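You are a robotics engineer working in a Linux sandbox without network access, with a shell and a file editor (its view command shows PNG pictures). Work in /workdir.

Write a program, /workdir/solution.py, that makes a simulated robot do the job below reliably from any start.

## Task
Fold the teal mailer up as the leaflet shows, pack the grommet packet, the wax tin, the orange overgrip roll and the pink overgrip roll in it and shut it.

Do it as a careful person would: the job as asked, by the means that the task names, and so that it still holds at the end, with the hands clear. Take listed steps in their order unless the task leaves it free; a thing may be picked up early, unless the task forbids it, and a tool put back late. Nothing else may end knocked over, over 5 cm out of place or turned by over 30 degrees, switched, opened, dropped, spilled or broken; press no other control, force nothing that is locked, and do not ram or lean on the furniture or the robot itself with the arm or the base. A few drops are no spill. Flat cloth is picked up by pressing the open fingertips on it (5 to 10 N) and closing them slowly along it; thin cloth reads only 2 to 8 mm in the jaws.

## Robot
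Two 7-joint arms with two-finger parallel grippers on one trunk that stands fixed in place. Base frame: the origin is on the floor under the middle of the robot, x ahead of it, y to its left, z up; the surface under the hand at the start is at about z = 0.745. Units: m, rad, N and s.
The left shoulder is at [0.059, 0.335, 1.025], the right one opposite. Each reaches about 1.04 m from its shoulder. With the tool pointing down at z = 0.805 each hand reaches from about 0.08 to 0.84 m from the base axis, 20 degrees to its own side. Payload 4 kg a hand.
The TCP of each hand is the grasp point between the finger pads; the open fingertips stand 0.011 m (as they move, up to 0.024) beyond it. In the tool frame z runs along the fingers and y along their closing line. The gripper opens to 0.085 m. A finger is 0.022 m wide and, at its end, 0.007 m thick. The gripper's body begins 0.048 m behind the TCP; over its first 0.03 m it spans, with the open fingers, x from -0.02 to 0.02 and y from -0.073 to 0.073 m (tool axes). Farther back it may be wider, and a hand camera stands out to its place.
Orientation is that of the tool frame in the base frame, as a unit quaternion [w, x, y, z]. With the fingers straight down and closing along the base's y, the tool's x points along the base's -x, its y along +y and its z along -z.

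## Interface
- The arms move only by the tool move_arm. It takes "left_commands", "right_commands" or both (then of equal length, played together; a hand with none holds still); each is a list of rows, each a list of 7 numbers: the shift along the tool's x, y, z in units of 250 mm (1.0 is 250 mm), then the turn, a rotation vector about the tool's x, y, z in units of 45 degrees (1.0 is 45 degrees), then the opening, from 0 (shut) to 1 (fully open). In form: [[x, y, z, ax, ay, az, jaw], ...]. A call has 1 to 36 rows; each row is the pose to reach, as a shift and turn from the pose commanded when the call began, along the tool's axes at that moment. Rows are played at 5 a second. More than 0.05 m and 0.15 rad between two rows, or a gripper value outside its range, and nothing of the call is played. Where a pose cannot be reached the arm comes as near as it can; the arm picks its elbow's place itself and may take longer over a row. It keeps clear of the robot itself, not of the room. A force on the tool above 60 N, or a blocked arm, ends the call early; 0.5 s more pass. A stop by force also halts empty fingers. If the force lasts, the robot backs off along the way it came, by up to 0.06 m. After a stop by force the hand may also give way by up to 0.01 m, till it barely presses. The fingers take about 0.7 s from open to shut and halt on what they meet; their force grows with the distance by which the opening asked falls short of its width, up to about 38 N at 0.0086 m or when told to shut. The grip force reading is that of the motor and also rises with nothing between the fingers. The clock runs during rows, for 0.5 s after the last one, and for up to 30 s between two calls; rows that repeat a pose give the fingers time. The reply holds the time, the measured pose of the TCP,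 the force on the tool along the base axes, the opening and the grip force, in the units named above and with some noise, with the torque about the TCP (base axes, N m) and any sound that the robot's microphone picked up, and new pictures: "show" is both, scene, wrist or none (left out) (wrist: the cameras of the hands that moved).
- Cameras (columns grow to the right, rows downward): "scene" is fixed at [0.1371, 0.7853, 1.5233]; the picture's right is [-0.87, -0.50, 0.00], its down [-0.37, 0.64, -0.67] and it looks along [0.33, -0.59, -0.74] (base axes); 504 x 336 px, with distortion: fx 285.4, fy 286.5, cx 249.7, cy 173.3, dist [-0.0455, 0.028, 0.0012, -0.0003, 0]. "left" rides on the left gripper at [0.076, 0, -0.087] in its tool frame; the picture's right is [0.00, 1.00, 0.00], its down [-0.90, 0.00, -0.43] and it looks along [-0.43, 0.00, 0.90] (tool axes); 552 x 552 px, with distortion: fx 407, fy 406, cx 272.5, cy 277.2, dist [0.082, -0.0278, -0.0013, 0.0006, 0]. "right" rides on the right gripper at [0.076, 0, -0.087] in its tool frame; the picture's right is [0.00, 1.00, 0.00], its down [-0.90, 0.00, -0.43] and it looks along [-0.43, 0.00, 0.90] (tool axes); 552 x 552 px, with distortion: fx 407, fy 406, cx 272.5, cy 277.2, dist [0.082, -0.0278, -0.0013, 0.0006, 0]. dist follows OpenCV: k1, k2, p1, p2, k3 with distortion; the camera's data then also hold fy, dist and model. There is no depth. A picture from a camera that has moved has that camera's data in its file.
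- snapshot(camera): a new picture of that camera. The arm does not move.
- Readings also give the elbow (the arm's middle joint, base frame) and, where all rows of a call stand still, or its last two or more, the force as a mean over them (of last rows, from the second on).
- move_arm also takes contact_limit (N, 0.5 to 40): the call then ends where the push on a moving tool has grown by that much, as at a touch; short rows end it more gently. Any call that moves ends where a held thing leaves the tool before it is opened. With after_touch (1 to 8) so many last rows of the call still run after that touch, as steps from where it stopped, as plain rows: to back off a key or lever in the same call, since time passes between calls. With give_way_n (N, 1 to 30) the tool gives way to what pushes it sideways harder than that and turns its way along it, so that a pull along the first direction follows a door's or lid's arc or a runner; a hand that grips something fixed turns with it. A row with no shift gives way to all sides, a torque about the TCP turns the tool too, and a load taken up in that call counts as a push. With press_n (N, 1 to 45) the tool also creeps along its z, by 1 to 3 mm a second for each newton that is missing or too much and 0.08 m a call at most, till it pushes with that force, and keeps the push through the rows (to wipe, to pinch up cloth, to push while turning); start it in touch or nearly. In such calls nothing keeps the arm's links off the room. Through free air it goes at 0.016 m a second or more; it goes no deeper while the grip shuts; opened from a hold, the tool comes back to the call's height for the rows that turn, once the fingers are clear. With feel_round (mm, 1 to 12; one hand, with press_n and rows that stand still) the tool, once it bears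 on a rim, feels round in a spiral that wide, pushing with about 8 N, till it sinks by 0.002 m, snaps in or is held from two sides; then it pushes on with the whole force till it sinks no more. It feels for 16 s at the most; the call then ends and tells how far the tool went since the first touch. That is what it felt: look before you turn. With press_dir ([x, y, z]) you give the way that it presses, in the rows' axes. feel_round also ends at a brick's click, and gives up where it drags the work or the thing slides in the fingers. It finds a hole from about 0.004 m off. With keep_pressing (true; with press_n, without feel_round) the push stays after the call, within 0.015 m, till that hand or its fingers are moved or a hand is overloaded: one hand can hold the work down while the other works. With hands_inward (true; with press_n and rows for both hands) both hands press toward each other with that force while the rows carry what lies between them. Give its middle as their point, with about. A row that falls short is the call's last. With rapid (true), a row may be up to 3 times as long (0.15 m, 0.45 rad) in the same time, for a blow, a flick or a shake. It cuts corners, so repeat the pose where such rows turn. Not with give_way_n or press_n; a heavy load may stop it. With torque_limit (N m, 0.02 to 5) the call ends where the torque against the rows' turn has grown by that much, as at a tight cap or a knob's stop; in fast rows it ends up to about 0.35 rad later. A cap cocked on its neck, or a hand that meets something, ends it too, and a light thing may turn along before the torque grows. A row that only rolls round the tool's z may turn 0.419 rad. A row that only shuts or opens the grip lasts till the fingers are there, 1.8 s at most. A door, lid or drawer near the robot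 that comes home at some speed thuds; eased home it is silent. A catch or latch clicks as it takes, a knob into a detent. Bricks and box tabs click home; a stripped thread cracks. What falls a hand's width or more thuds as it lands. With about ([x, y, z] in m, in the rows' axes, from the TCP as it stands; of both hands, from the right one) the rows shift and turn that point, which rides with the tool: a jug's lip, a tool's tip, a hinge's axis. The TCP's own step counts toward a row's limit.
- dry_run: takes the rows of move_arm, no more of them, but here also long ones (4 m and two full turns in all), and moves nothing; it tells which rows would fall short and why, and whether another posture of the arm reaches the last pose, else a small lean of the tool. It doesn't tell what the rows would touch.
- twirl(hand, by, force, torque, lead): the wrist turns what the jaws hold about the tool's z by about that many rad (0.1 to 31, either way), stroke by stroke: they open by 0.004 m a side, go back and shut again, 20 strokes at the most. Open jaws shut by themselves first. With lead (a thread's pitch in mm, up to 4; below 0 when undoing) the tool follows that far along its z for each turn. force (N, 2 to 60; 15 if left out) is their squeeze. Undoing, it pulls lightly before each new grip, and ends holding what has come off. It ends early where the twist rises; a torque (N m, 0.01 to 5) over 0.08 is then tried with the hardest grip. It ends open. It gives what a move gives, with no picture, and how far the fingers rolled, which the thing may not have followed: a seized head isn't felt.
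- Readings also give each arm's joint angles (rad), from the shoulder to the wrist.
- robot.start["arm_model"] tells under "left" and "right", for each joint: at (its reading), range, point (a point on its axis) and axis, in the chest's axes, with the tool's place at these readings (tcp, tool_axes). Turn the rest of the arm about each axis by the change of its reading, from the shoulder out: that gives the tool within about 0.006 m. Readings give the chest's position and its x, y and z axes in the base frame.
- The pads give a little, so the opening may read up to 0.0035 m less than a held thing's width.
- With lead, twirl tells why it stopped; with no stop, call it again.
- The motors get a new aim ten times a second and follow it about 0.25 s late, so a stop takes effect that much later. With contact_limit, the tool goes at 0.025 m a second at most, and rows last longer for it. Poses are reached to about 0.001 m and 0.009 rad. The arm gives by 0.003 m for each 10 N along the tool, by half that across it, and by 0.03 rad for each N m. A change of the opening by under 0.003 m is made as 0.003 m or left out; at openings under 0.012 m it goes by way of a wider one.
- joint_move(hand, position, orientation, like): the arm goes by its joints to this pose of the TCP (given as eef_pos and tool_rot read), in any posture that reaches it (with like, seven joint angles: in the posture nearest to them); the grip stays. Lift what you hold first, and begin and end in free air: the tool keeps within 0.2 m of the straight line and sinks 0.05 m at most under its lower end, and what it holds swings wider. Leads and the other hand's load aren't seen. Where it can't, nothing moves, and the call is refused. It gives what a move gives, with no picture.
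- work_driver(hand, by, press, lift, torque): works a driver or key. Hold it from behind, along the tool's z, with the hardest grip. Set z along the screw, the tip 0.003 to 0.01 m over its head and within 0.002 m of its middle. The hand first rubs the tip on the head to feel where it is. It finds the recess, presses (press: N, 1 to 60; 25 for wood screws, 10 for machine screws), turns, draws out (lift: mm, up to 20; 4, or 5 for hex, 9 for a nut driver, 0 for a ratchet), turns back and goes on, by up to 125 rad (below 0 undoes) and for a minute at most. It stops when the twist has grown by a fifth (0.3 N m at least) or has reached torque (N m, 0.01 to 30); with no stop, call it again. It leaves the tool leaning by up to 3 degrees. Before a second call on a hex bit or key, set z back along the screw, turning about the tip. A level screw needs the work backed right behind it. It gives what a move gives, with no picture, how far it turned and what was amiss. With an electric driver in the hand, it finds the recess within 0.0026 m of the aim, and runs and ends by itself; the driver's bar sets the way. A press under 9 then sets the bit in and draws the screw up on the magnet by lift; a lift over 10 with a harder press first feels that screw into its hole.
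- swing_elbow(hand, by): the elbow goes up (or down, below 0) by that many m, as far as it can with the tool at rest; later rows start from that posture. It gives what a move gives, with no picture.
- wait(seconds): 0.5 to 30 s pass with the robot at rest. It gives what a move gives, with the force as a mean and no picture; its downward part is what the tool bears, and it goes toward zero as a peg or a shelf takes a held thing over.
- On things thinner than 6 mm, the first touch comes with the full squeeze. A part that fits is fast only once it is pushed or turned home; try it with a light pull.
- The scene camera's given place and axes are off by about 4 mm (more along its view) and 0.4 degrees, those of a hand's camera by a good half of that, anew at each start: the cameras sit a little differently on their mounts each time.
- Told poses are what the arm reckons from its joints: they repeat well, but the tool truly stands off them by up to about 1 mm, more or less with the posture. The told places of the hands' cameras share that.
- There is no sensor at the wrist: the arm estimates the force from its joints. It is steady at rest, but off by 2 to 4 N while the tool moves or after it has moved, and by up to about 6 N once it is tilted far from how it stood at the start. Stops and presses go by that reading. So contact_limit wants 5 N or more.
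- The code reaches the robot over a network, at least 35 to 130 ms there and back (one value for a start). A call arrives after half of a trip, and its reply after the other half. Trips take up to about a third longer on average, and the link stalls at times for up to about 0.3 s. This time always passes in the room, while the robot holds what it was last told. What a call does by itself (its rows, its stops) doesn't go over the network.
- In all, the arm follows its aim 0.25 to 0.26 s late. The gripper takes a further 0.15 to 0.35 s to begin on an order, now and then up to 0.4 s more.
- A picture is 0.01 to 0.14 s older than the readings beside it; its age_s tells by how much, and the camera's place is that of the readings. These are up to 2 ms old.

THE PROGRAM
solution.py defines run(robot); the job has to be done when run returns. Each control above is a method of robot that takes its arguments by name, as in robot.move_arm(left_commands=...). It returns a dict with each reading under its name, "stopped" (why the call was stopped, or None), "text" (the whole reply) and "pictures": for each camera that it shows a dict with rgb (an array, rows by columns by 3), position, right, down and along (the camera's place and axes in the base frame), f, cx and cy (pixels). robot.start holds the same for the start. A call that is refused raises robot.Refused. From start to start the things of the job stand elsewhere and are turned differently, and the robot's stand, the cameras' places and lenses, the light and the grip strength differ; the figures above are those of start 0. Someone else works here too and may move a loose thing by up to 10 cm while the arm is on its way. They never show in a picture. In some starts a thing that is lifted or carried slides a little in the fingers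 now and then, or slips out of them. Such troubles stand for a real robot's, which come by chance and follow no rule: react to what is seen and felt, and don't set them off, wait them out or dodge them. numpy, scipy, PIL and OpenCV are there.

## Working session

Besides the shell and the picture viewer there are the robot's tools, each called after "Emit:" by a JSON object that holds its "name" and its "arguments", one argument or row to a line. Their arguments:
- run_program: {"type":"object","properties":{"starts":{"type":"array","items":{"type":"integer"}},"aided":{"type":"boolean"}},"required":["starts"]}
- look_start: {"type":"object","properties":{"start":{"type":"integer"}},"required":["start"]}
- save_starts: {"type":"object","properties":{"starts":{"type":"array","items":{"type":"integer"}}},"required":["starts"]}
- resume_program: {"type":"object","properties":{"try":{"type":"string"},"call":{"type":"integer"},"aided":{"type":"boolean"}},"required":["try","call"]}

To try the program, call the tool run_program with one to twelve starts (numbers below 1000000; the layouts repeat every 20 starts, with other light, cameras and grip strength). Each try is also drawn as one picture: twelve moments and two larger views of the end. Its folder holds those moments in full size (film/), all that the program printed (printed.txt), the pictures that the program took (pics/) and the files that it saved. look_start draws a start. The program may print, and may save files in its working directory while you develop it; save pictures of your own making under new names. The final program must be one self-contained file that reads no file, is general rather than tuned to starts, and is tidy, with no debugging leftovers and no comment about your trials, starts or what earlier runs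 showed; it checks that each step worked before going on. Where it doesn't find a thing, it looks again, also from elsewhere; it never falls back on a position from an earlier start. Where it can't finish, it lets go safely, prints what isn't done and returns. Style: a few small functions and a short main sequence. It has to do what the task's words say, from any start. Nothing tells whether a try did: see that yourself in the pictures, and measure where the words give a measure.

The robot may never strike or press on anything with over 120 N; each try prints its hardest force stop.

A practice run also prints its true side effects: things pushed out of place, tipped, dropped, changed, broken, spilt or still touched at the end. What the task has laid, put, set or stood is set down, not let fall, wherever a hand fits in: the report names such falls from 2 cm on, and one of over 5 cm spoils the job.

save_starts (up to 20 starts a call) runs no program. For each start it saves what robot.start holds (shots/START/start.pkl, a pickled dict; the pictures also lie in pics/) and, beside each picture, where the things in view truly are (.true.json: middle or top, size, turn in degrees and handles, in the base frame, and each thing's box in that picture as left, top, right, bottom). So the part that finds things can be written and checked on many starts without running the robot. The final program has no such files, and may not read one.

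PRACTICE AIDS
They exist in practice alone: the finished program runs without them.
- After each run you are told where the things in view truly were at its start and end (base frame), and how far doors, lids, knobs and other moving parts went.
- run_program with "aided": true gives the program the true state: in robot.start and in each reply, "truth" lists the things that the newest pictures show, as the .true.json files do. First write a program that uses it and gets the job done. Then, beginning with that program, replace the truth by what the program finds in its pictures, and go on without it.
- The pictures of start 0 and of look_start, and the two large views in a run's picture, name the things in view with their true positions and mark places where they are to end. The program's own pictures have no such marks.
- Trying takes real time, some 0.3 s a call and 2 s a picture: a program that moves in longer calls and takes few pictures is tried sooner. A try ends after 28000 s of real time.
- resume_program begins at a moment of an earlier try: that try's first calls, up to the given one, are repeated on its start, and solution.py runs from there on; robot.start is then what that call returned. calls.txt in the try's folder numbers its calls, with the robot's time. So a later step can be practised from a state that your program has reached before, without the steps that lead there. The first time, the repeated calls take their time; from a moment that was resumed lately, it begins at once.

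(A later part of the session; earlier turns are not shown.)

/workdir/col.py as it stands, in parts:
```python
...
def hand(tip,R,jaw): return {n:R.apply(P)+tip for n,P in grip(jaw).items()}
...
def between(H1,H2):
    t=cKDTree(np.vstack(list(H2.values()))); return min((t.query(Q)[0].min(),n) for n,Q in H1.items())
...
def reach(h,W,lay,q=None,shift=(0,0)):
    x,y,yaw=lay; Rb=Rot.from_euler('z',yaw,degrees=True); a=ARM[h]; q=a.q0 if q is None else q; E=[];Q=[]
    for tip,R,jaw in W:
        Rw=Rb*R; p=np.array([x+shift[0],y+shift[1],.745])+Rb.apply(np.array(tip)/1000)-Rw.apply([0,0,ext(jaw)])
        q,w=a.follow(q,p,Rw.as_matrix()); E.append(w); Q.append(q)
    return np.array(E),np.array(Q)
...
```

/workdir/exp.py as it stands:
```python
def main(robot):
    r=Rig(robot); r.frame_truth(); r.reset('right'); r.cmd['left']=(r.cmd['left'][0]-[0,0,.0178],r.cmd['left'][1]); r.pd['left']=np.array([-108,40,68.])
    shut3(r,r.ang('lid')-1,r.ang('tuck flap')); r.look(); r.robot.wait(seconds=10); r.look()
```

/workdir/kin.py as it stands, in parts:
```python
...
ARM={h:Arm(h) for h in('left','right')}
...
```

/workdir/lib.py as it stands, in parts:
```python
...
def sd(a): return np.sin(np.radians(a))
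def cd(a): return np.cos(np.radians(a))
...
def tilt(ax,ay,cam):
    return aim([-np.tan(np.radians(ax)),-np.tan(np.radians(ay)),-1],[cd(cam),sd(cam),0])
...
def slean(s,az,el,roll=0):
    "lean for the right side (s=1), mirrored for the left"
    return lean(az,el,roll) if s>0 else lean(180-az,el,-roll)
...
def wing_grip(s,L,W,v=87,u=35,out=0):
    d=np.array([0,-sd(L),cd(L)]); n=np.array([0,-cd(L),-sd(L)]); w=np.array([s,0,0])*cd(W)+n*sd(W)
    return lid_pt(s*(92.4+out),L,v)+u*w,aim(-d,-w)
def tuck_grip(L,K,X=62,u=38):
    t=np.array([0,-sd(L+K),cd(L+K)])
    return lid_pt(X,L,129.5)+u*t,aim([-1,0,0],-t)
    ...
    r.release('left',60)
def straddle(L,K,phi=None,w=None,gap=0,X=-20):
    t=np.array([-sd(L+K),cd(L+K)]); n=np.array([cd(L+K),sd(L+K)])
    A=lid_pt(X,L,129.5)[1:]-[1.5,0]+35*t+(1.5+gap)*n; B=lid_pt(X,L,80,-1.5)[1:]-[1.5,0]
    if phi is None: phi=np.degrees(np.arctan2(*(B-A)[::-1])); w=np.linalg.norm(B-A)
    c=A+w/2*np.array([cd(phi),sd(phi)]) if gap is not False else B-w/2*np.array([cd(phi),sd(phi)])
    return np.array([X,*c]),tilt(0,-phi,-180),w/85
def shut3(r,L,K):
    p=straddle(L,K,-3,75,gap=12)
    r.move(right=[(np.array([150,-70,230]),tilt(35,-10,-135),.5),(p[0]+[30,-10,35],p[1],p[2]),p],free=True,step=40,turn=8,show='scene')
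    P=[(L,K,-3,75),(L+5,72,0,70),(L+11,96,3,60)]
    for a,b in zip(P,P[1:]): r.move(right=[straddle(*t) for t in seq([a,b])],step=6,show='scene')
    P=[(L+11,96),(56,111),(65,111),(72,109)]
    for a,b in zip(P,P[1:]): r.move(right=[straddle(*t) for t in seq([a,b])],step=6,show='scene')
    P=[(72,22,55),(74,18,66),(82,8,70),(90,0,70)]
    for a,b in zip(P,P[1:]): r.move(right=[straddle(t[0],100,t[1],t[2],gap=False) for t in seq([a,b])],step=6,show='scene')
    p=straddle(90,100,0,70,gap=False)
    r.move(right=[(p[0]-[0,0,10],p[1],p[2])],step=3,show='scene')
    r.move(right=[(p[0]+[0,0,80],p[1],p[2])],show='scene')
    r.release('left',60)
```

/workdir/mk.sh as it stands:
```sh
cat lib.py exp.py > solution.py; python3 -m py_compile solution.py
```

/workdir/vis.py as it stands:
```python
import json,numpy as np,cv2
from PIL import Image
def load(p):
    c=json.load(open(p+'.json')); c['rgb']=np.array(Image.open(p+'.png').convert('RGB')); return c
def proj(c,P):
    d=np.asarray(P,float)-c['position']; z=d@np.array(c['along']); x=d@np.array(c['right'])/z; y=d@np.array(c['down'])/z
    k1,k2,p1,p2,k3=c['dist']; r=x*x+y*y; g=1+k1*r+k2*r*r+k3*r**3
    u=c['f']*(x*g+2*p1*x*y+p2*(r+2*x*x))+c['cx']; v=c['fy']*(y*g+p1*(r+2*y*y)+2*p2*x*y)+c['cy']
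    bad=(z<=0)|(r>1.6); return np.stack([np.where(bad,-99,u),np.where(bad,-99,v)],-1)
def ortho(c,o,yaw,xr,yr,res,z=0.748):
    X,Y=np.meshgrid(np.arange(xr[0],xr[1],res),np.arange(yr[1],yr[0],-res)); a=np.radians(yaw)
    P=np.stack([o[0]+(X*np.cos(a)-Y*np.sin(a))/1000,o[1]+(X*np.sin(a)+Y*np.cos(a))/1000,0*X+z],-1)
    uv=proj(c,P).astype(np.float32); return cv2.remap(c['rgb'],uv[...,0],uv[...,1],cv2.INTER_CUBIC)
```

```bash
cd /workdir && cat > t1.py <<'E'
from col import *
from lib import *
import lib
box=dict(B=89,F=89,O=90,T=90,I=90,be=90,fe=90,W=87)
lay=(.545,.166,-87)
T=((39,44,-3,75,12),(39,44,-3,75),(44,72,0,70),(50,96,3,60),(50,96),(56,111),(65,111),(72,109),(72,100,22,55,False),(74,100,18,66,False),(82,95,8,70,False),(90,90,0,70,False))
HL=(np.array([-108,40,66.]),tilt(-15,8,0),0)
pre=[(np.array([150,20,215.]),tilt(0,0,-180),.4),(*wing_grip(1,0,90),0),(*wing_grip(1,40,90),0),(np.array([200,-60,190]),slean(1,0,50),.5),(*tuck_grip(42,0),0),(*tuck_grip(72,0),0),(*tuck_grip(44,90),0),(*tuck_grip(40,46,X=120),0)]
for cam,mid,X,lat in((180,(135,),0,15),(0,(45,),-10,8),(0,(180,-90),-10,8)):
    W=pre+[(np.array([150,-70,230]),tilt(25,-5,m),.5) for m in mid]; D=[]
    for t in T:
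        p=straddle(*t,X=X); R=Rot.from_euler('y',lat,degrees=True)*p[1]*Rot.from_euler('z',180-cam,degrees=True); p=(p[0],R,p[2]); W.append(p); D.append(round(between(hand(*HL),hand(*p))[0]))
    E,Q=reach('right',W,lay); a=ARM['right']; print(cam,mid,D,E.round(3),np.minimum(Q-a.lim[:,0],a.lim[:,1]-Q)[len(pre):].min(0).round(2))
E
python3 t1.py
```

```text
180 (135,) [24, 19, 26, 33, 23, 46, 61, 71, 70, 69, 58, 45] [0. 0. 0. 0. 0. 0. 0. 0. 0. 0. 0. 0. 0. 0. 0. 0. 0. 0. 0. 0. 0.] [1.73 1.24 2.31 0.76 0.54 0.63 0.62]
0 (45,) [22, 23, 23, 26, 27, 31, 44, 57, 55, 54, 45, 42] [0.    0.    0.    0.    0.    0.    0.    0.    0.111 0.657 0.668 0.717
 0.772 0.719 0.781 0.19  0.    0.    0.    0.    0.   ] [1.2  0.82 1.14 0.64 1.3  0.02 0.  ]
0 (180, -90) [22, 23, 23, 26, 27, 31, 44, 57, 55, 54, 45, 42] [0. 0. 0. 0. 0. 0. 0. 0. 0. 0. 0. 0. 0. 0. 0. 0. 0. 0. 0. 0. 0. 0.] [1.62 1.13 2.1  0.5  0.51 0.43 1.44]
```

```bash
cd /workdir && python3 - <<'E'
s=open('lib.py').read()
s=s.replace("def straddle(L,K,phi=None,w=None,gap=0,X=-20):","def straddle(L,K,phi=None,w=None,gap=0,X=0):")
s=s.replace("return np.array([X,*c]),tilt(0,-phi,-180),w/85","return np.array([X,c[0]-3*sd(phi),c[1]+3*cd(phi)]),Rot.from_euler('x',phi,degrees=True)*tilt(17,0,180),w/85")
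s=s.replace("tilt(35,-10,-135),.5)","tilt(35,-5,150),.5)")
open('lib.py','w').write(s)
E
sh mk.sh
```

```text
(no output)
```

Emit:
{"name": "resume_program", "arguments": {
  "try": "040_start11",
  "call": 200,
  "aided": true
}}

```text
start 11: the program ran to its end; ended at 497 s after 16 calls; force stops 0; side effects: none; picture: runs/042_start11/film.png
truly, at the start (base frame, m): teal mailer middle [0.457, 0.202, 0.746], turned -92.0 degrees; grommet packet middle [0.446, -0.135, 0.765], turned 1.0 degrees; teal mailer inside top [0.461, 0.201, 0.748], turned -92.0 degrees; wax tin middle [0.529, -0.139, 0.764], turned -3.0 degrees; orange overgrip roll middle [0.441, -0.235, 0.767], turned -3.0 degrees; pink overgrip roll middle [0.525, -0.239, 0.767], turned 17.0 degrees; order board middle [0.485, -0.185, 0.749], turned -3.0 degrees; teal mailer back wall middle [0.555, 0.197, 0.746], turned to -0.0 degrees (shut 90.0, open 0.0); teal mailer left outer wall middle [0.462, 0.336, 0.746], turned to 0.0 degrees (shut 90.0, open 0.0); teal mailer left back ear middle [0.559, 0.327, 0.746], turned to 0.0 degrees (shut 90.0, open 0.0); teal mailer front wall middle [0.359, 0.206, 0.746], turned to 0.0 degrees (shut 90.0, open 0.0); teal mailer left wall top middle [0.464, 0.371, 0.746], turned to 0.0 degrees (shut 90.0, open 0.0); teal mailer lid middle [0.651, 0.193, 0.746], turned to 0.0 degrees (shut 90.0, open 0.0); teal mailer left front ear middle [0.365, 0.335, 0.746], turned to -0.0 degrees (shut 90.0, open 0.0); teal mailer right outer wall middle [0.451, 0.067, 0.746], turned to 0.0 degrees (shut 90.0, open 0.0); teal mailer right back ear middle [0.548, 0.068, 0.746], turned to 0.0 degrees (shut 90.0, open 0.0)
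truly, at the end (base frame, m): teal mailer left wall top middle [0.541, 0.265, 0.809], turned to 91.6 degrees (shut 90.0, open 0.0); teal mailer lid middle [0.548, 0.165, 0.818], turned to 81.1 degrees (shut 90.0, open 0.0); teal mailer tuck flap middle [0.484, 0.161, 0.799], turned to 97.1 degrees (shut 90.0, open 0.0); teal mailer left lid wing middle [0.537, 0.257, 0.795], turned to 88.7 degrees (shut 90.0, open 0.0); teal mailer left back ear middle [0.577, 0.268, 0.776], turned to 89.6 degrees (shut 90.0, open 0.0); teal mailer left outer wall middle [0.541, 0.269, 0.778], turned to 89.6 degrees (shut 90.0, open 0.0); teal mailer left inner wall middle [0.541, 0.261, 0.778], turned to 87.9 degrees (shut 90.0, open 0.0); teal mailer front wall middle [0.481, 0.161, 0.778], turned to 89.3 degrees (shut 90.0, open 0.0); teal mailer left front ear middle [0.504, 0.263, 0.777], turned to 89.6 degrees (shut 90.0, open 0.0); teal mailer right wall top middle [0.554, 0.065, 0.809], turned to 93.6 degrees (shut 90.0, open 0.0); teal mailer right lid wing middle [0.55, 0.073, 0.795], turned to 88.8 degrees (shut 90.0, open 0.0); teal mailer back wall middle [0.613, 0.17, 0.778], turned to 91.1 degrees (shut 90.0, open 0.0); teal mailer right outer wall middle [0.554, 0.062, 0.778], turned to 89.6 degrees (shut 90.0, open 0.0); mailer leaflet middle [0.911, 0.152, 0.878], turned -105.0 degrees; order board middle [0.485, -0.185, 0.749], turned -3.0 degrees
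truly, parts that move: teal mailer back wall turns from 90 (shut) to 0 (open) degrees: -0 at the start, -0 to 91.2 on the way, 91.1 at the end; teal mailer left outer wall turns from 90 (shut) to 0 (open) degrees: 0 at the start, 0 to 90.4 on the way, 89.6 at the end; teal mailer left back ear turns from 90 (shut) to 0 (open) degrees: 0 at the start, 0 to 90 on the way, 89.6 at the end; teal mailer front wall turns from 90 (shut) to 0 (open) degrees: 0 at the start, 0 to 89.5 on the way, 89.3 at the end; teal mailer left wall top turns from 90 (shut) to 0 (open) degrees: 0 at the start, 0 to 91.6 on the way, 91.6 at the end; teal mailer lid turns from 90 (shut) to 0 (open) degrees: 0 at the start, 0 to 81.8 on the way, 81.1 at the end; teal mailer left front ear turns from 90 (shut) to 0 (open) degrees: -0 at the start, -0 to 89.6 on the way, 89.6 at the end; teal mailer right outer wall turns from 90 (shut) to 0 (open) degrees: 0 at the start, 0 to 89.6 on the way, 89.6 at the end
```

```bash
cd /workdir && X='.O|.T|.I|.be|.fe' ./lg 60
```

```text
  ([0.546, 0.166, -87.0, 0) B=89.7 K=44.3 L=40.2 lI=87.9 lO=90.3 lT=91.4 lW=87.9 lbe=89.8 rT=93.6 rW=86.5
#1 reset right [-0.3 -0.4 0.4] dt 0.9
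#2 R[-0.4 -10.3 183] d[-0.4 -0.3 -0.2] F[0 -1 0] hold[-4 -4 27]   ([0.546, 0.166, -87.0, 0) B=89.7 F=89.5 K=44.3 L=39.9 lI=87.9 lO=90.0 lT=91.4 lW=87.4 lbe=89.6 rO=89.6 rT=93.6 rW=86.5
#3 R[-0.4 -20.2 146.6] d[-0.4 -0.3 0.4] F[1 -3 1] hold[-4 -4 27]   ([0.546, 0.166, -87.0, 0) B=89.7 F=89.5 K=70.1 L=44.9 lI=87.9 lO=90.0 lT=91.5 lW=88.2 lbe=89.7 rO=89.6 rT=93.6 rW=87.5
#4 R[-0.6 -24 124.9] d[-0.6 -1.1 1.2] F[1 -4 2] hold[-3 -4 27]   ([0.546, 0.166, -87.0, 0) B=89.6 F=89.5 K=90.7 L=50.9 lI=87.9 lO=90.2 lT=91.5 lW=88.7 lbe=89.8 rO=89.6 rT=93.6 rW=88.0
#5 R[-0.2 -25.2 110.1] d[-0.2 -1.2 0.3] F[-0 -4 1] hold[-3 -3 27]   ([0.547, 0.165, -86.0, 0) B=89.4 F=89.5 K=106.9 L=57.1 lI=87.9 lO=90.3 lT=91.5 lW=88.8 lbe=89.9 rO=89.6 rT=93.6 rW=88.1
#6 R[-0.2 -29.9 95.9] d[-0.2 0.1 1] F[0 -5 2] hold[-3 -4 28]   ([0.547, 0.165, -86.0, 0) B=89.5 F=89.5 K=107.6 L=65.4 lI=87.9 lO=90.3 lT=91.5 lW=88.9 lbe=89.9 rO=89.6 rT=93.6 rW=88.4
#7 R[-0.2 -34.8 83.5] d[-0.2 -1.3 0.7] F[0 -3 2] hold[-3 -3 27]   ([0.547, 0.165, -86.0, 0) B=89.9 F=89.5 K=102.0 L=71.9 lI=87.9 lO=90.4 lT=91.5 lW=89.0 lbe=90.0 rO=89.6 rT=93.6 rW=88.5
#8 R[-0.4 -40.1 82.4] d[-0.4 1.2 1.7] F[-1 -1 2] hold[-3 -3 27]   ([0.547, 0.165, -86.0, 0) B=90.0 F=89.3 K=100.6 L=72.0 lI=87.9 lO=90.4 lT=91.5 lW=89.0 lbe=90.0 rO=89.6 rT=93.6 rW=88.5
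#9 R[-0.3 -45.9 77.8] d[-0.3 0.6 2.6] F[-0 -2 3] hold[-3 -3 27]   ([0.547, 0.165, -86.0, 0) B=90.6 F=89.3 K=98.1 L=79.0 lI=87.9 lO=90.4 lT=91.5 lW=89.0 lbe=90.0 rO=89.6 rT=93.6 rW=88.7
#10 R[-0.7 -43.2 76.8] d[-0.7 4.3 7.8] a1.2 F[-1 1 9] hold[-3 -3 27]   ([0.547, 0.165, -86.0, 0) B=90.7 F=89.3 K=96.5 L=81.8 lI=87.9 lO=90.4 lT=91.6 lW=89.0 lbe=90.0 rO=89.6 rT=93.6 rW=88.8
#11 R[-1.8 -37.4 72.7] d[-1.8 10.1 13.7] a1.9 F[-1 7 15] hold[-3 -3 27]   ([0.547, 0.165, -86.0, 0) B=91.2 F=89.3 K=97.0 L=81.3 lI=87.9 lO=90.4 lT=91.6 lW=89.0 lbe=90.0 rO=89.6 rT=93.6 rW=88.8
#12 R[0.2 -47.6 149.1] d[0.2 -0.1 0.1] F[-0 -1 0] hold[-3 -3 27]   ([0.547, 0.165, -86.0, 0) B=91.1 F=89.3 K=97.1 L=81.2 lI=87.9 lO=90.4 lT=91.6 lW=89.0 lbe=90.0 rO=89.6 rT=93.6 rW=88.8
#13 release L[-108.1 39.2 127.2] d[-0.1 -0.8 -0.8] a1.0 F[-0 -3 -2] 
#14 snap scene  ([0.547, 0.165, -86.0, 0) B=91.1 F=89.3 K=97.1 L=81.1 lI=87.9 lO=89.6 lT=91.6 lW=88.7 lbe=89.6 rO=89.6 rT=93.6 rW=88.8
#15 snap scene  ([0.547, 0.165, -86.0, 0) B=91.1 F=89.3 K=97.1 L=81.1 lI=87.9 lO=89.6 lT=91.6 lW=88.7 lbe=89.6 rO=89.6 rT=93.6 rW=88.8
```

```bash
cd /workdir
for n in 026 031 033 034 035 036 037; do echo "== $n"; sed -n '/^def main/,$p' runs/${n}_start11/solution.py; done
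cat > t1.py <<'E'
from vis import *
import json
tiles=[]
for i in range(20):
    c=load(f'shots/{i}/pics/000_scene'); im=ortho(c,(0,0),-90,(-900,700),(100,1100),5,0.745).copy()
    P=lambda x,y:(int((-y*1000+900)/5),int((1100-x*1000)/5))
    cv2.rectangle(im,P(.48-.15,.34+.27),P(.48+.19,.34-.27),(255,0,0),1); cv2.putText(im,str(i),(4,14),0,.5,(255,255,0),1)
    tiles.append(im)
Image.fromarray(np.vstack([np.hstack(tiles[k:k+4]) for k in range(0,20,4)])).save('v/a.png')
E
python3 t1.py
```

```text
== 026
def main(robot):
    r=Rig(robot); r.frame_truth()
    r.move(left=[([-200,20,150],tilt(-30,0,-90),0)],right=[([20,-100,130],tilt(10,0,-90),0)],free=True,step=45,turn=8)
    front(r); r.look(); r.frame_truth()
    hold_base(r,-1); ear(r,1,-1); ear(r,1,1); park(r,1); r.release('left'); park(r,-1); r.look(); r.frame_truth()
    hold_base(r,1); ear(r,-1,-1); ear(r,-1,1)
    side(r,-1)
== 031
def main(robot):
    r=Rig(robot); r.frame_truth()
    park(r,1); hold_base(r,-1); ear(r,1,1); ear(r,1,-1); park(r,1); r.release('left'); park(r,-1); r.look(); r.frame_truth()
    hold_base(r,1); ear(r,-1,1); ear(r,-1,-1); r.release('right'); r.look(); r.frame_truth(); r.hold('right',35,-5,slean(1,0,62))
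    crease(r,-1); roll(r,-1); r.release('right'); r.look()
== 033
def main(robot):
    r=Rig(robot); r.frame_truth()
    r.move(right=[(r.tip('right')+[10,0,70],r.rot('right'),0)],step=15); r.reset('right'); r.reset('left')
    first_side(r,-1,58.7,64.7); r.look()
== 034
def main(robot):
    r=Rig(robot); r.frame_truth()
    r.reset('left'); r.reset('right'); r.hold('right',35,-5,slean(1,0,62))
    stand_side(r,-1); r.release('right',60)
    first_side(r,-1,58,65); r.look()
== 035
def main(robot):
    r=Rig(robot); r.frame_truth(); s=-1; h='left'; V=tilt(0,0,-90)
    r.reset('left')
    r.move(left=[([s*100,0,85],V,.5),([s*97,0,85],V,0),([s*97,0,76],V,0)],show='scene')
    for z in(68,63,58,52):
        o=r.move(left=[([s*97,0,z],V,0)],step=2,show='scene'); print(o['text'][-300:],[k for k in o])
    r.move(left=[([s*97,0,85],V,0)],show='scene')
    r.move(right=[(r.tip('right')+[0,0,70],r.rot('right'),r.jaw['right'])],show='scene')
    r.move(left=[([s*40,0,120],V,0),([s*10,0,60],tilt(25,0,180),0)],right=[([230,-40,190],r.rot('right'),0)],show='both')
== 036
def main(robot):
    r=Rig(robot); r.frame_truth(); V=tilt(0,0,-90)
    r.reset('left'); r.reset('right')
    r.move(left=[([-97,0,74],V,0),([-97,0,52],V,0)],step=5); r.pd['left']=np.array([-97,0,66.])
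    ears_again(r,1); r.release('left',60); park(r,1); r.look(); r.frame_truth()
    R=slean(-1,0,62); r.move(left=[([-70,-6,130],R,0),([-30,-6,45],R,0)],free=True,step=45,turn=8); r.hold('left',-30,-6,R,42)
    stand_side(r,1); raise_wall(r,1); roll_side(r,1); r.release('right',60); r.release('left',30); r.move(left=[([-70,-6,130],R,0)]); r.look()
== 037
def main(robot):
    r=Rig(robot); r.frame_truth(); V=tilt(0,0,-90); p=np.array([100,0,29.]); h='right'; s=1
    r.move(right=[(r.tip(h),V,.5)]*3+[([100,0,85],V,.5)],left=[(r.tip('left')+[-5*k,0,25*k],r.rot('left'),0) for k in(1,2,3,4)],show='scene'); r.reset('left'); r.reset('right')
    r.move(**{h:[([s*97,0,85],V,0)]*2+[([s*97,0,74],V,0)]})
    r.move(**{h:[([s*97,0,52],V,0)]},step=3,show='scene'); r.move(right=[([97,0,110],V,0),([250,-50,150],V,0)],show='scene'); r.frame_truth()
    carry(r,.54,.165,-87); r.move(left=[([-200,-20,190],V,0)],show='both'); r.look('right'); r.frame_truth()
    r.T['wax tin']={'centre':[.529,-.139,.764]}; r.T['orange overgrip roll']={'centre':[.441,-.235,.767]}; r.T['pink overgrip roll']={'centre':[.525,-.239,.767]}; r.T['grommet packet']={'centre':[.446,-.135,.765]}
    pack(r,'grommet packet',-28,-24,40,178); pack(r,'wax tin',28,-28,49,-90); pack(r,'orange overgrip roll',-28,32,44,-90); pack(r,'pink overgrip roll',28,24,44,-90)
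    r.look('right'); r.look()
```

View /workdir/v/a.png

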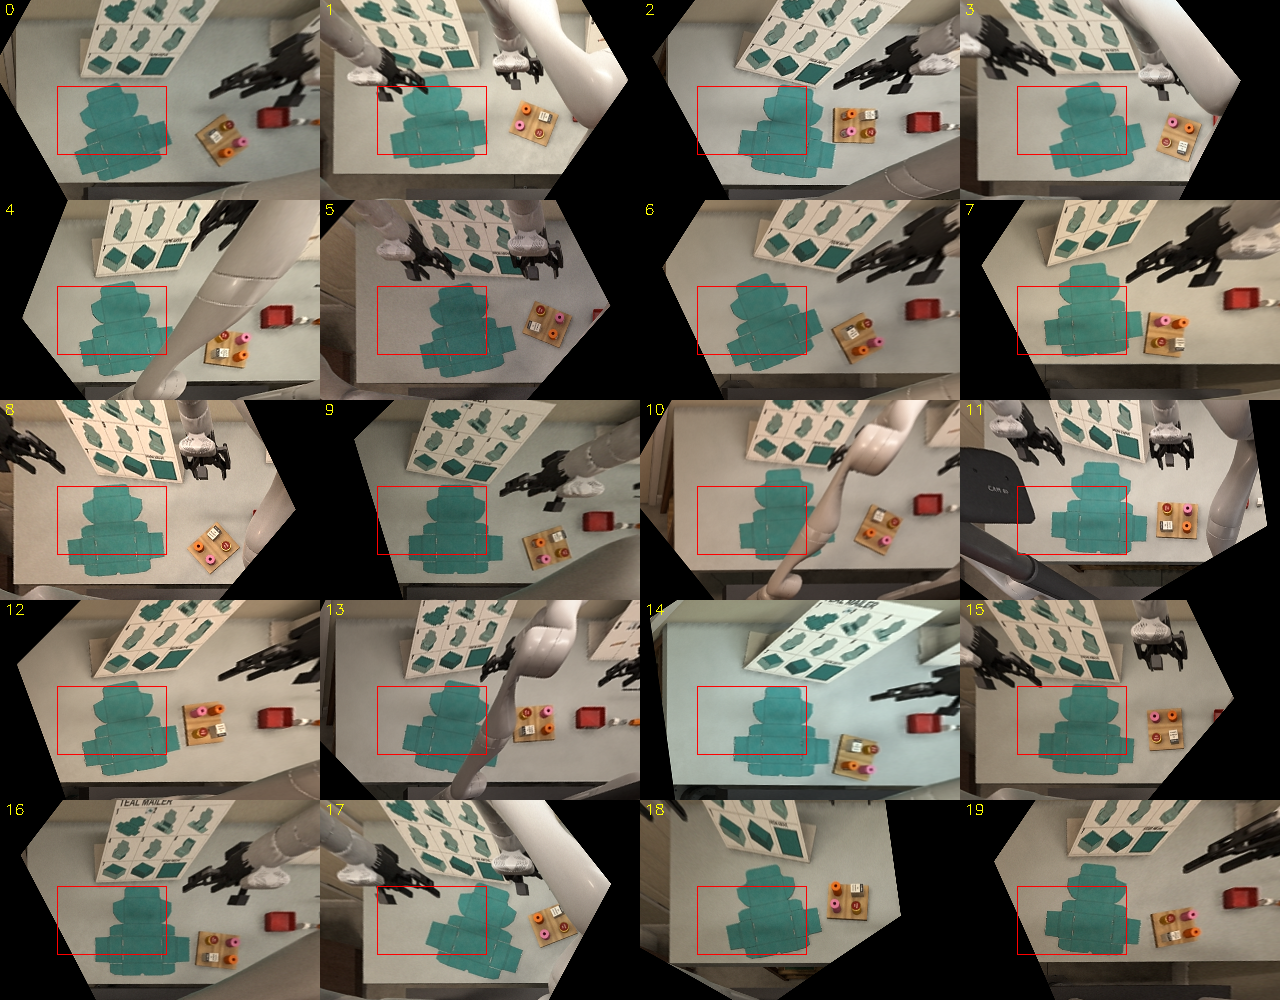

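```bash
cd /workdir && for n in 024 026; do echo "== $n"; ./lg 40 runs/${n}_start11 | head -34 | cut -c1-190; done; python3 -c "
import json
print({json.load(open(f'shots/{i}/pics/000_scene.true.json'))['things'][0]['centre'][2] for i in range(20)})"
```

```text
== 024
  ([0.457, 0.202, -92.0, 0) 
#1 L[-160.5 209.9 20.2] d[0.5 -0.1 0.2] F[-0 -1 1] R[0.6 200.5 49.7] d[0.6 0.5 -0.3] a0.3 F[-2 -1 -2] 
#3 hold 9 R[0.3 204.7 10.9] d[-0.8 1.2 7] F[-1 -3 5] 
#4 hold 22 R[0.3 204.8 10.3] d[-2.4 3.3 19.6] a1.5 F[3 -7 19] 
#5 hold 34 R[0.3 204.7 10.3] d[-3.8 5 30.9] a2.4 F[6 -10 30] 
#6 L[-160.9 209.5 5.6] d[0.1 -0.5 0.6] F[-1 0 -0] 
#8 L[-160 210.7 -0] d[0 0.7 0.5] F[-0 -1 0] 
#9 preload L[-154.5 209.9 0.2] d[-3.5 -0.1 0.7] F[-5 -1 0] 
#10 preload L[-154.4 209.9 0.2] d[-5.5 -0.1 0.7] F[-7 -1 0] 
#11 L[-141.6 209.7 36] d[-6.7 -0.3 2] F[-9 -0 2] 
#12 L[-160.7 209.5 5.7] d[0.2 -0.5 -0.4] F[-0 -2 0] 
#13 L[-112.1 210.2 41.7] d[-0.3 0.2 0.8] F[-1 -1 1]   ([0.457, 0.202, -92.0, 0) lW=79.6
#14 L[-140.8 180 60.2] d[-0.2 0.5 1.2] F[1 -3 -3] 
#15 release R[0.1 205.2 32.9] d[0.1 0.2 0.2] F[-2 -2 -2] 
#16 R[-44.8 -43.7 49.5] d[0.2 -0.7 -0.5] F[-3 -3 -2]   ([0.457, 0.202, -92.0, 0) lW=37.4
#18 hold 9 R[-45 -43.1 10.5] d[-1 1.4 6.5] F[0 -3 9] 
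#19 hold 22 R[-44.8 -42.9 10.3] d[-2.4 3.7 19.6] a1.8 F[5 -4 26] 
#20 hold 34 R[-44.8 -43 10.3] d[-3.7 5.5 30.9] a2.7 F[9 -5 42] 
#21 L[-107.9 179.9 17.5] d[0.8 0.4 -0.2] F[-2 -2 -2]   ([0.457, 0.202, -92.0, 0) lW=37.4
#22 L[-107.1 179.5 18.6] d[1.6 0 0.8] F[1 -3 -1]   ([0.457, 0.202, -92.0, 0) lW=44.5
#23 L[-108.1 168.1 52.7] d[0.5 1 -2.7] F[2 0 -7]   ([0.457, 0.203, -92.0, 0) B=16.0 L=3.7 lW=45.4
#24 L[-109.6 136.9 91.6] d[-0.1 1.4 -0.7] F[-0 1 -6]   ([0.457, 0.203, -92.0, 0) B=42.2 F=0.8 L=2.5 lW=42.7
#25 L[-112.4 94.8 111.4] d[-0.5 1.1 -0.4] F[-3 3 -6]   ([0.457, 0.203, -92.0, 0) B=68.1 F=0.8 L=2.0 lW=33.1
#26 L[-114.7 58.9 114.4] d[-1 1 -0.1] F[-1 4 -4]   ([0.457, 0.203, -92.0, 0) B=88.5 F=0.8 L=1.5 lW=23.1
#27 L[-117 20.1 104.3] d[-1.6 1.3 0.4] F[-4 2 -4]   ([0.457, 0.203, -92.0, 0) B=113.5 F=0.8 L=1.6 lW=1.1
#28 L[-115.8 -12.9 82.6] d[-2.1 1.6 1.8] a1.0 F[-4 2 -2]   ([0.457, 0.203, -92.0, 0) B=137.3 F=0.8 L=3.7 lW=-20.8 lbe=-4.2
#29 L[-113.6 84.9 113.9] d[-1.2 0.1 0.3] F[-3 -1 -3]   ([0.457, 0.203, -92.0, 0) B=74.2 F=0.7 L=0.9 lW=29.8 lbe=-1.1
#30 L[-112.1 85.2 113.4] d[0.2 0.6 -0.2] F[1 1 -3]   ([0.457, 0.203, -92.0, 0) B=74.7 F=0.7 L=0.8 lW=12.7 lbe=-1.1
#31 L[-161.8 57.5 120.8] d[-0.1 0.4 -0.2] F[-1 0 -2]   ([0.457, 0.203, -92.0, 0) B=62.3 F=0.7 L=0.8 lW=4.7 lbe=-1.1
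#32 release R[-44.6 -43 32.7] d[0.4 0 -0.1] F[-2 -2 -1] 
#33 snap scene  ([0.457, 0.203, -92.0, 0) B=62.1 F=0.7 L=0.7 lW=4.7 lbe=-1.1

== 026
  ([0.457, 0.203, -92.0, 0) B=62.1 F=0.7 lW=4.7 lbe=-1.1
#1 L[-199.9 19.3 149.9] d[0.1 -0.7 -0.1] F[-1 -1 -3] R[19.3 -100 130.4] d[-0.7 -0 0.4] a0.2 F[-0 -1 -0] 
#2 L[16.1 19.1 45.9] d[1.1 -0.9 0.9] F[-0 -2 -2] R[29.3 -143.9 30] d[-0.7 0.1 -0] a0.3 F[0 1 0] 
#3 R[29.8 -144.5 4.6] d[-0.2 -0.5 -0.4] F[-1 -0 1] 
#5 R[30.2 -142.8 0.8] d[0.2 0.2 0.2] F[-1 -2 2] 
#7 hold 9 L[14.3 19.2 8.8] d[0.6 -0.8 8.4] F[-1 -5 18] 
#8 hold 21 L[14.3 19.2 8.7] d[2.3 -0.8 20.3] a1.1 F[-2 -9 43] 
#9 preload R[30.2 -139.6 0.9] d[0.2 -10.6 0.3] a1.0 F[0 -13 3] hold[-2 -8 42] 
#10 R[29.3 -120.7 43.9] d[-0.7 -8.9 1.1] F[2 -10 3] hold[-0 -6 41]   ([0.459, 0.203, -92.0, 0) B=62.1 F=44.8 L=0.7 lbe=-1.1 rbe=-1.1
#11 R[30.2 -144.9 12.4] d[0.2 -0.2 0.7] F[-1 -1 0] hold[-0 -6 42]   ([0.459, 0.203, -92.0, 0) B=62.1 F=17.7 L=0.7 lbe=-1.1 rbe=-1.1
#12 R[29.4 -83.2 55.9] d[-0.6 -1.8 0.3] F[0 -5 2] hold[-1 -5 41]   ([0.459, 0.203, -92.0, 0) B=61.7 F=83.7 L=0.7 lO=0.8 lbe=-1.1 rbe=-1.1
#13 R[29.4 -33.2 38] d[-0.6 -5.5 3.8] F[1 -10 7] hold[-1 -5 41]   ([0.459, 0.203, -92.0, 0) B=61.7 F=141.0 L=0.7 lbe=-1.1 lfe=-11.1 rbe=-1.1 rfe=-11.1
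#14 R[30.6 -118.2 32.5] d[0.6 0.2 0.1] F[-0 1 0] hold[-0 -5 41]   ([0.459, 0.203, -92.0, 0) B=61.7 F=71.1 L=0.7 lbe=-1.1 lfe=-0.7 rbe=-1.1 rfe=-0.7
#15 release L[14.6 19.9 29.8] d[-0.4 -0.1 0.5] F[-0 -1 -4] 
#16 snap scene  ([0.459, 0.203, -92.0, 0) B=61.6 F=71.1 L=0.7 lbe=-1.1 lfe=-0.7 rbe=-1.1 rfe=-0.7
#17 L[-34.9 -5.5 44.9] d[0.1 -0.5 -0.1] F[-1 -4 -2] 
#19 hold 9 L[-35.1 -5 7.5] d[0.9 -0 8.3] F[1 -6 17] 
#20 hold 20 L[-35.3 -5 7.3] d[2.1 0 19.1] F[1 -11 41] 
#21 R[176.4 -118.2 90] d[34.4 -19.8 66.7] a44.5 F[-2 -2 -2] hold[1 -11 41] right hand out of reach, approached as far as the arm can: row 16 (row 16: joint 4 at its end (1 is at the shoulder

{0.746}
```

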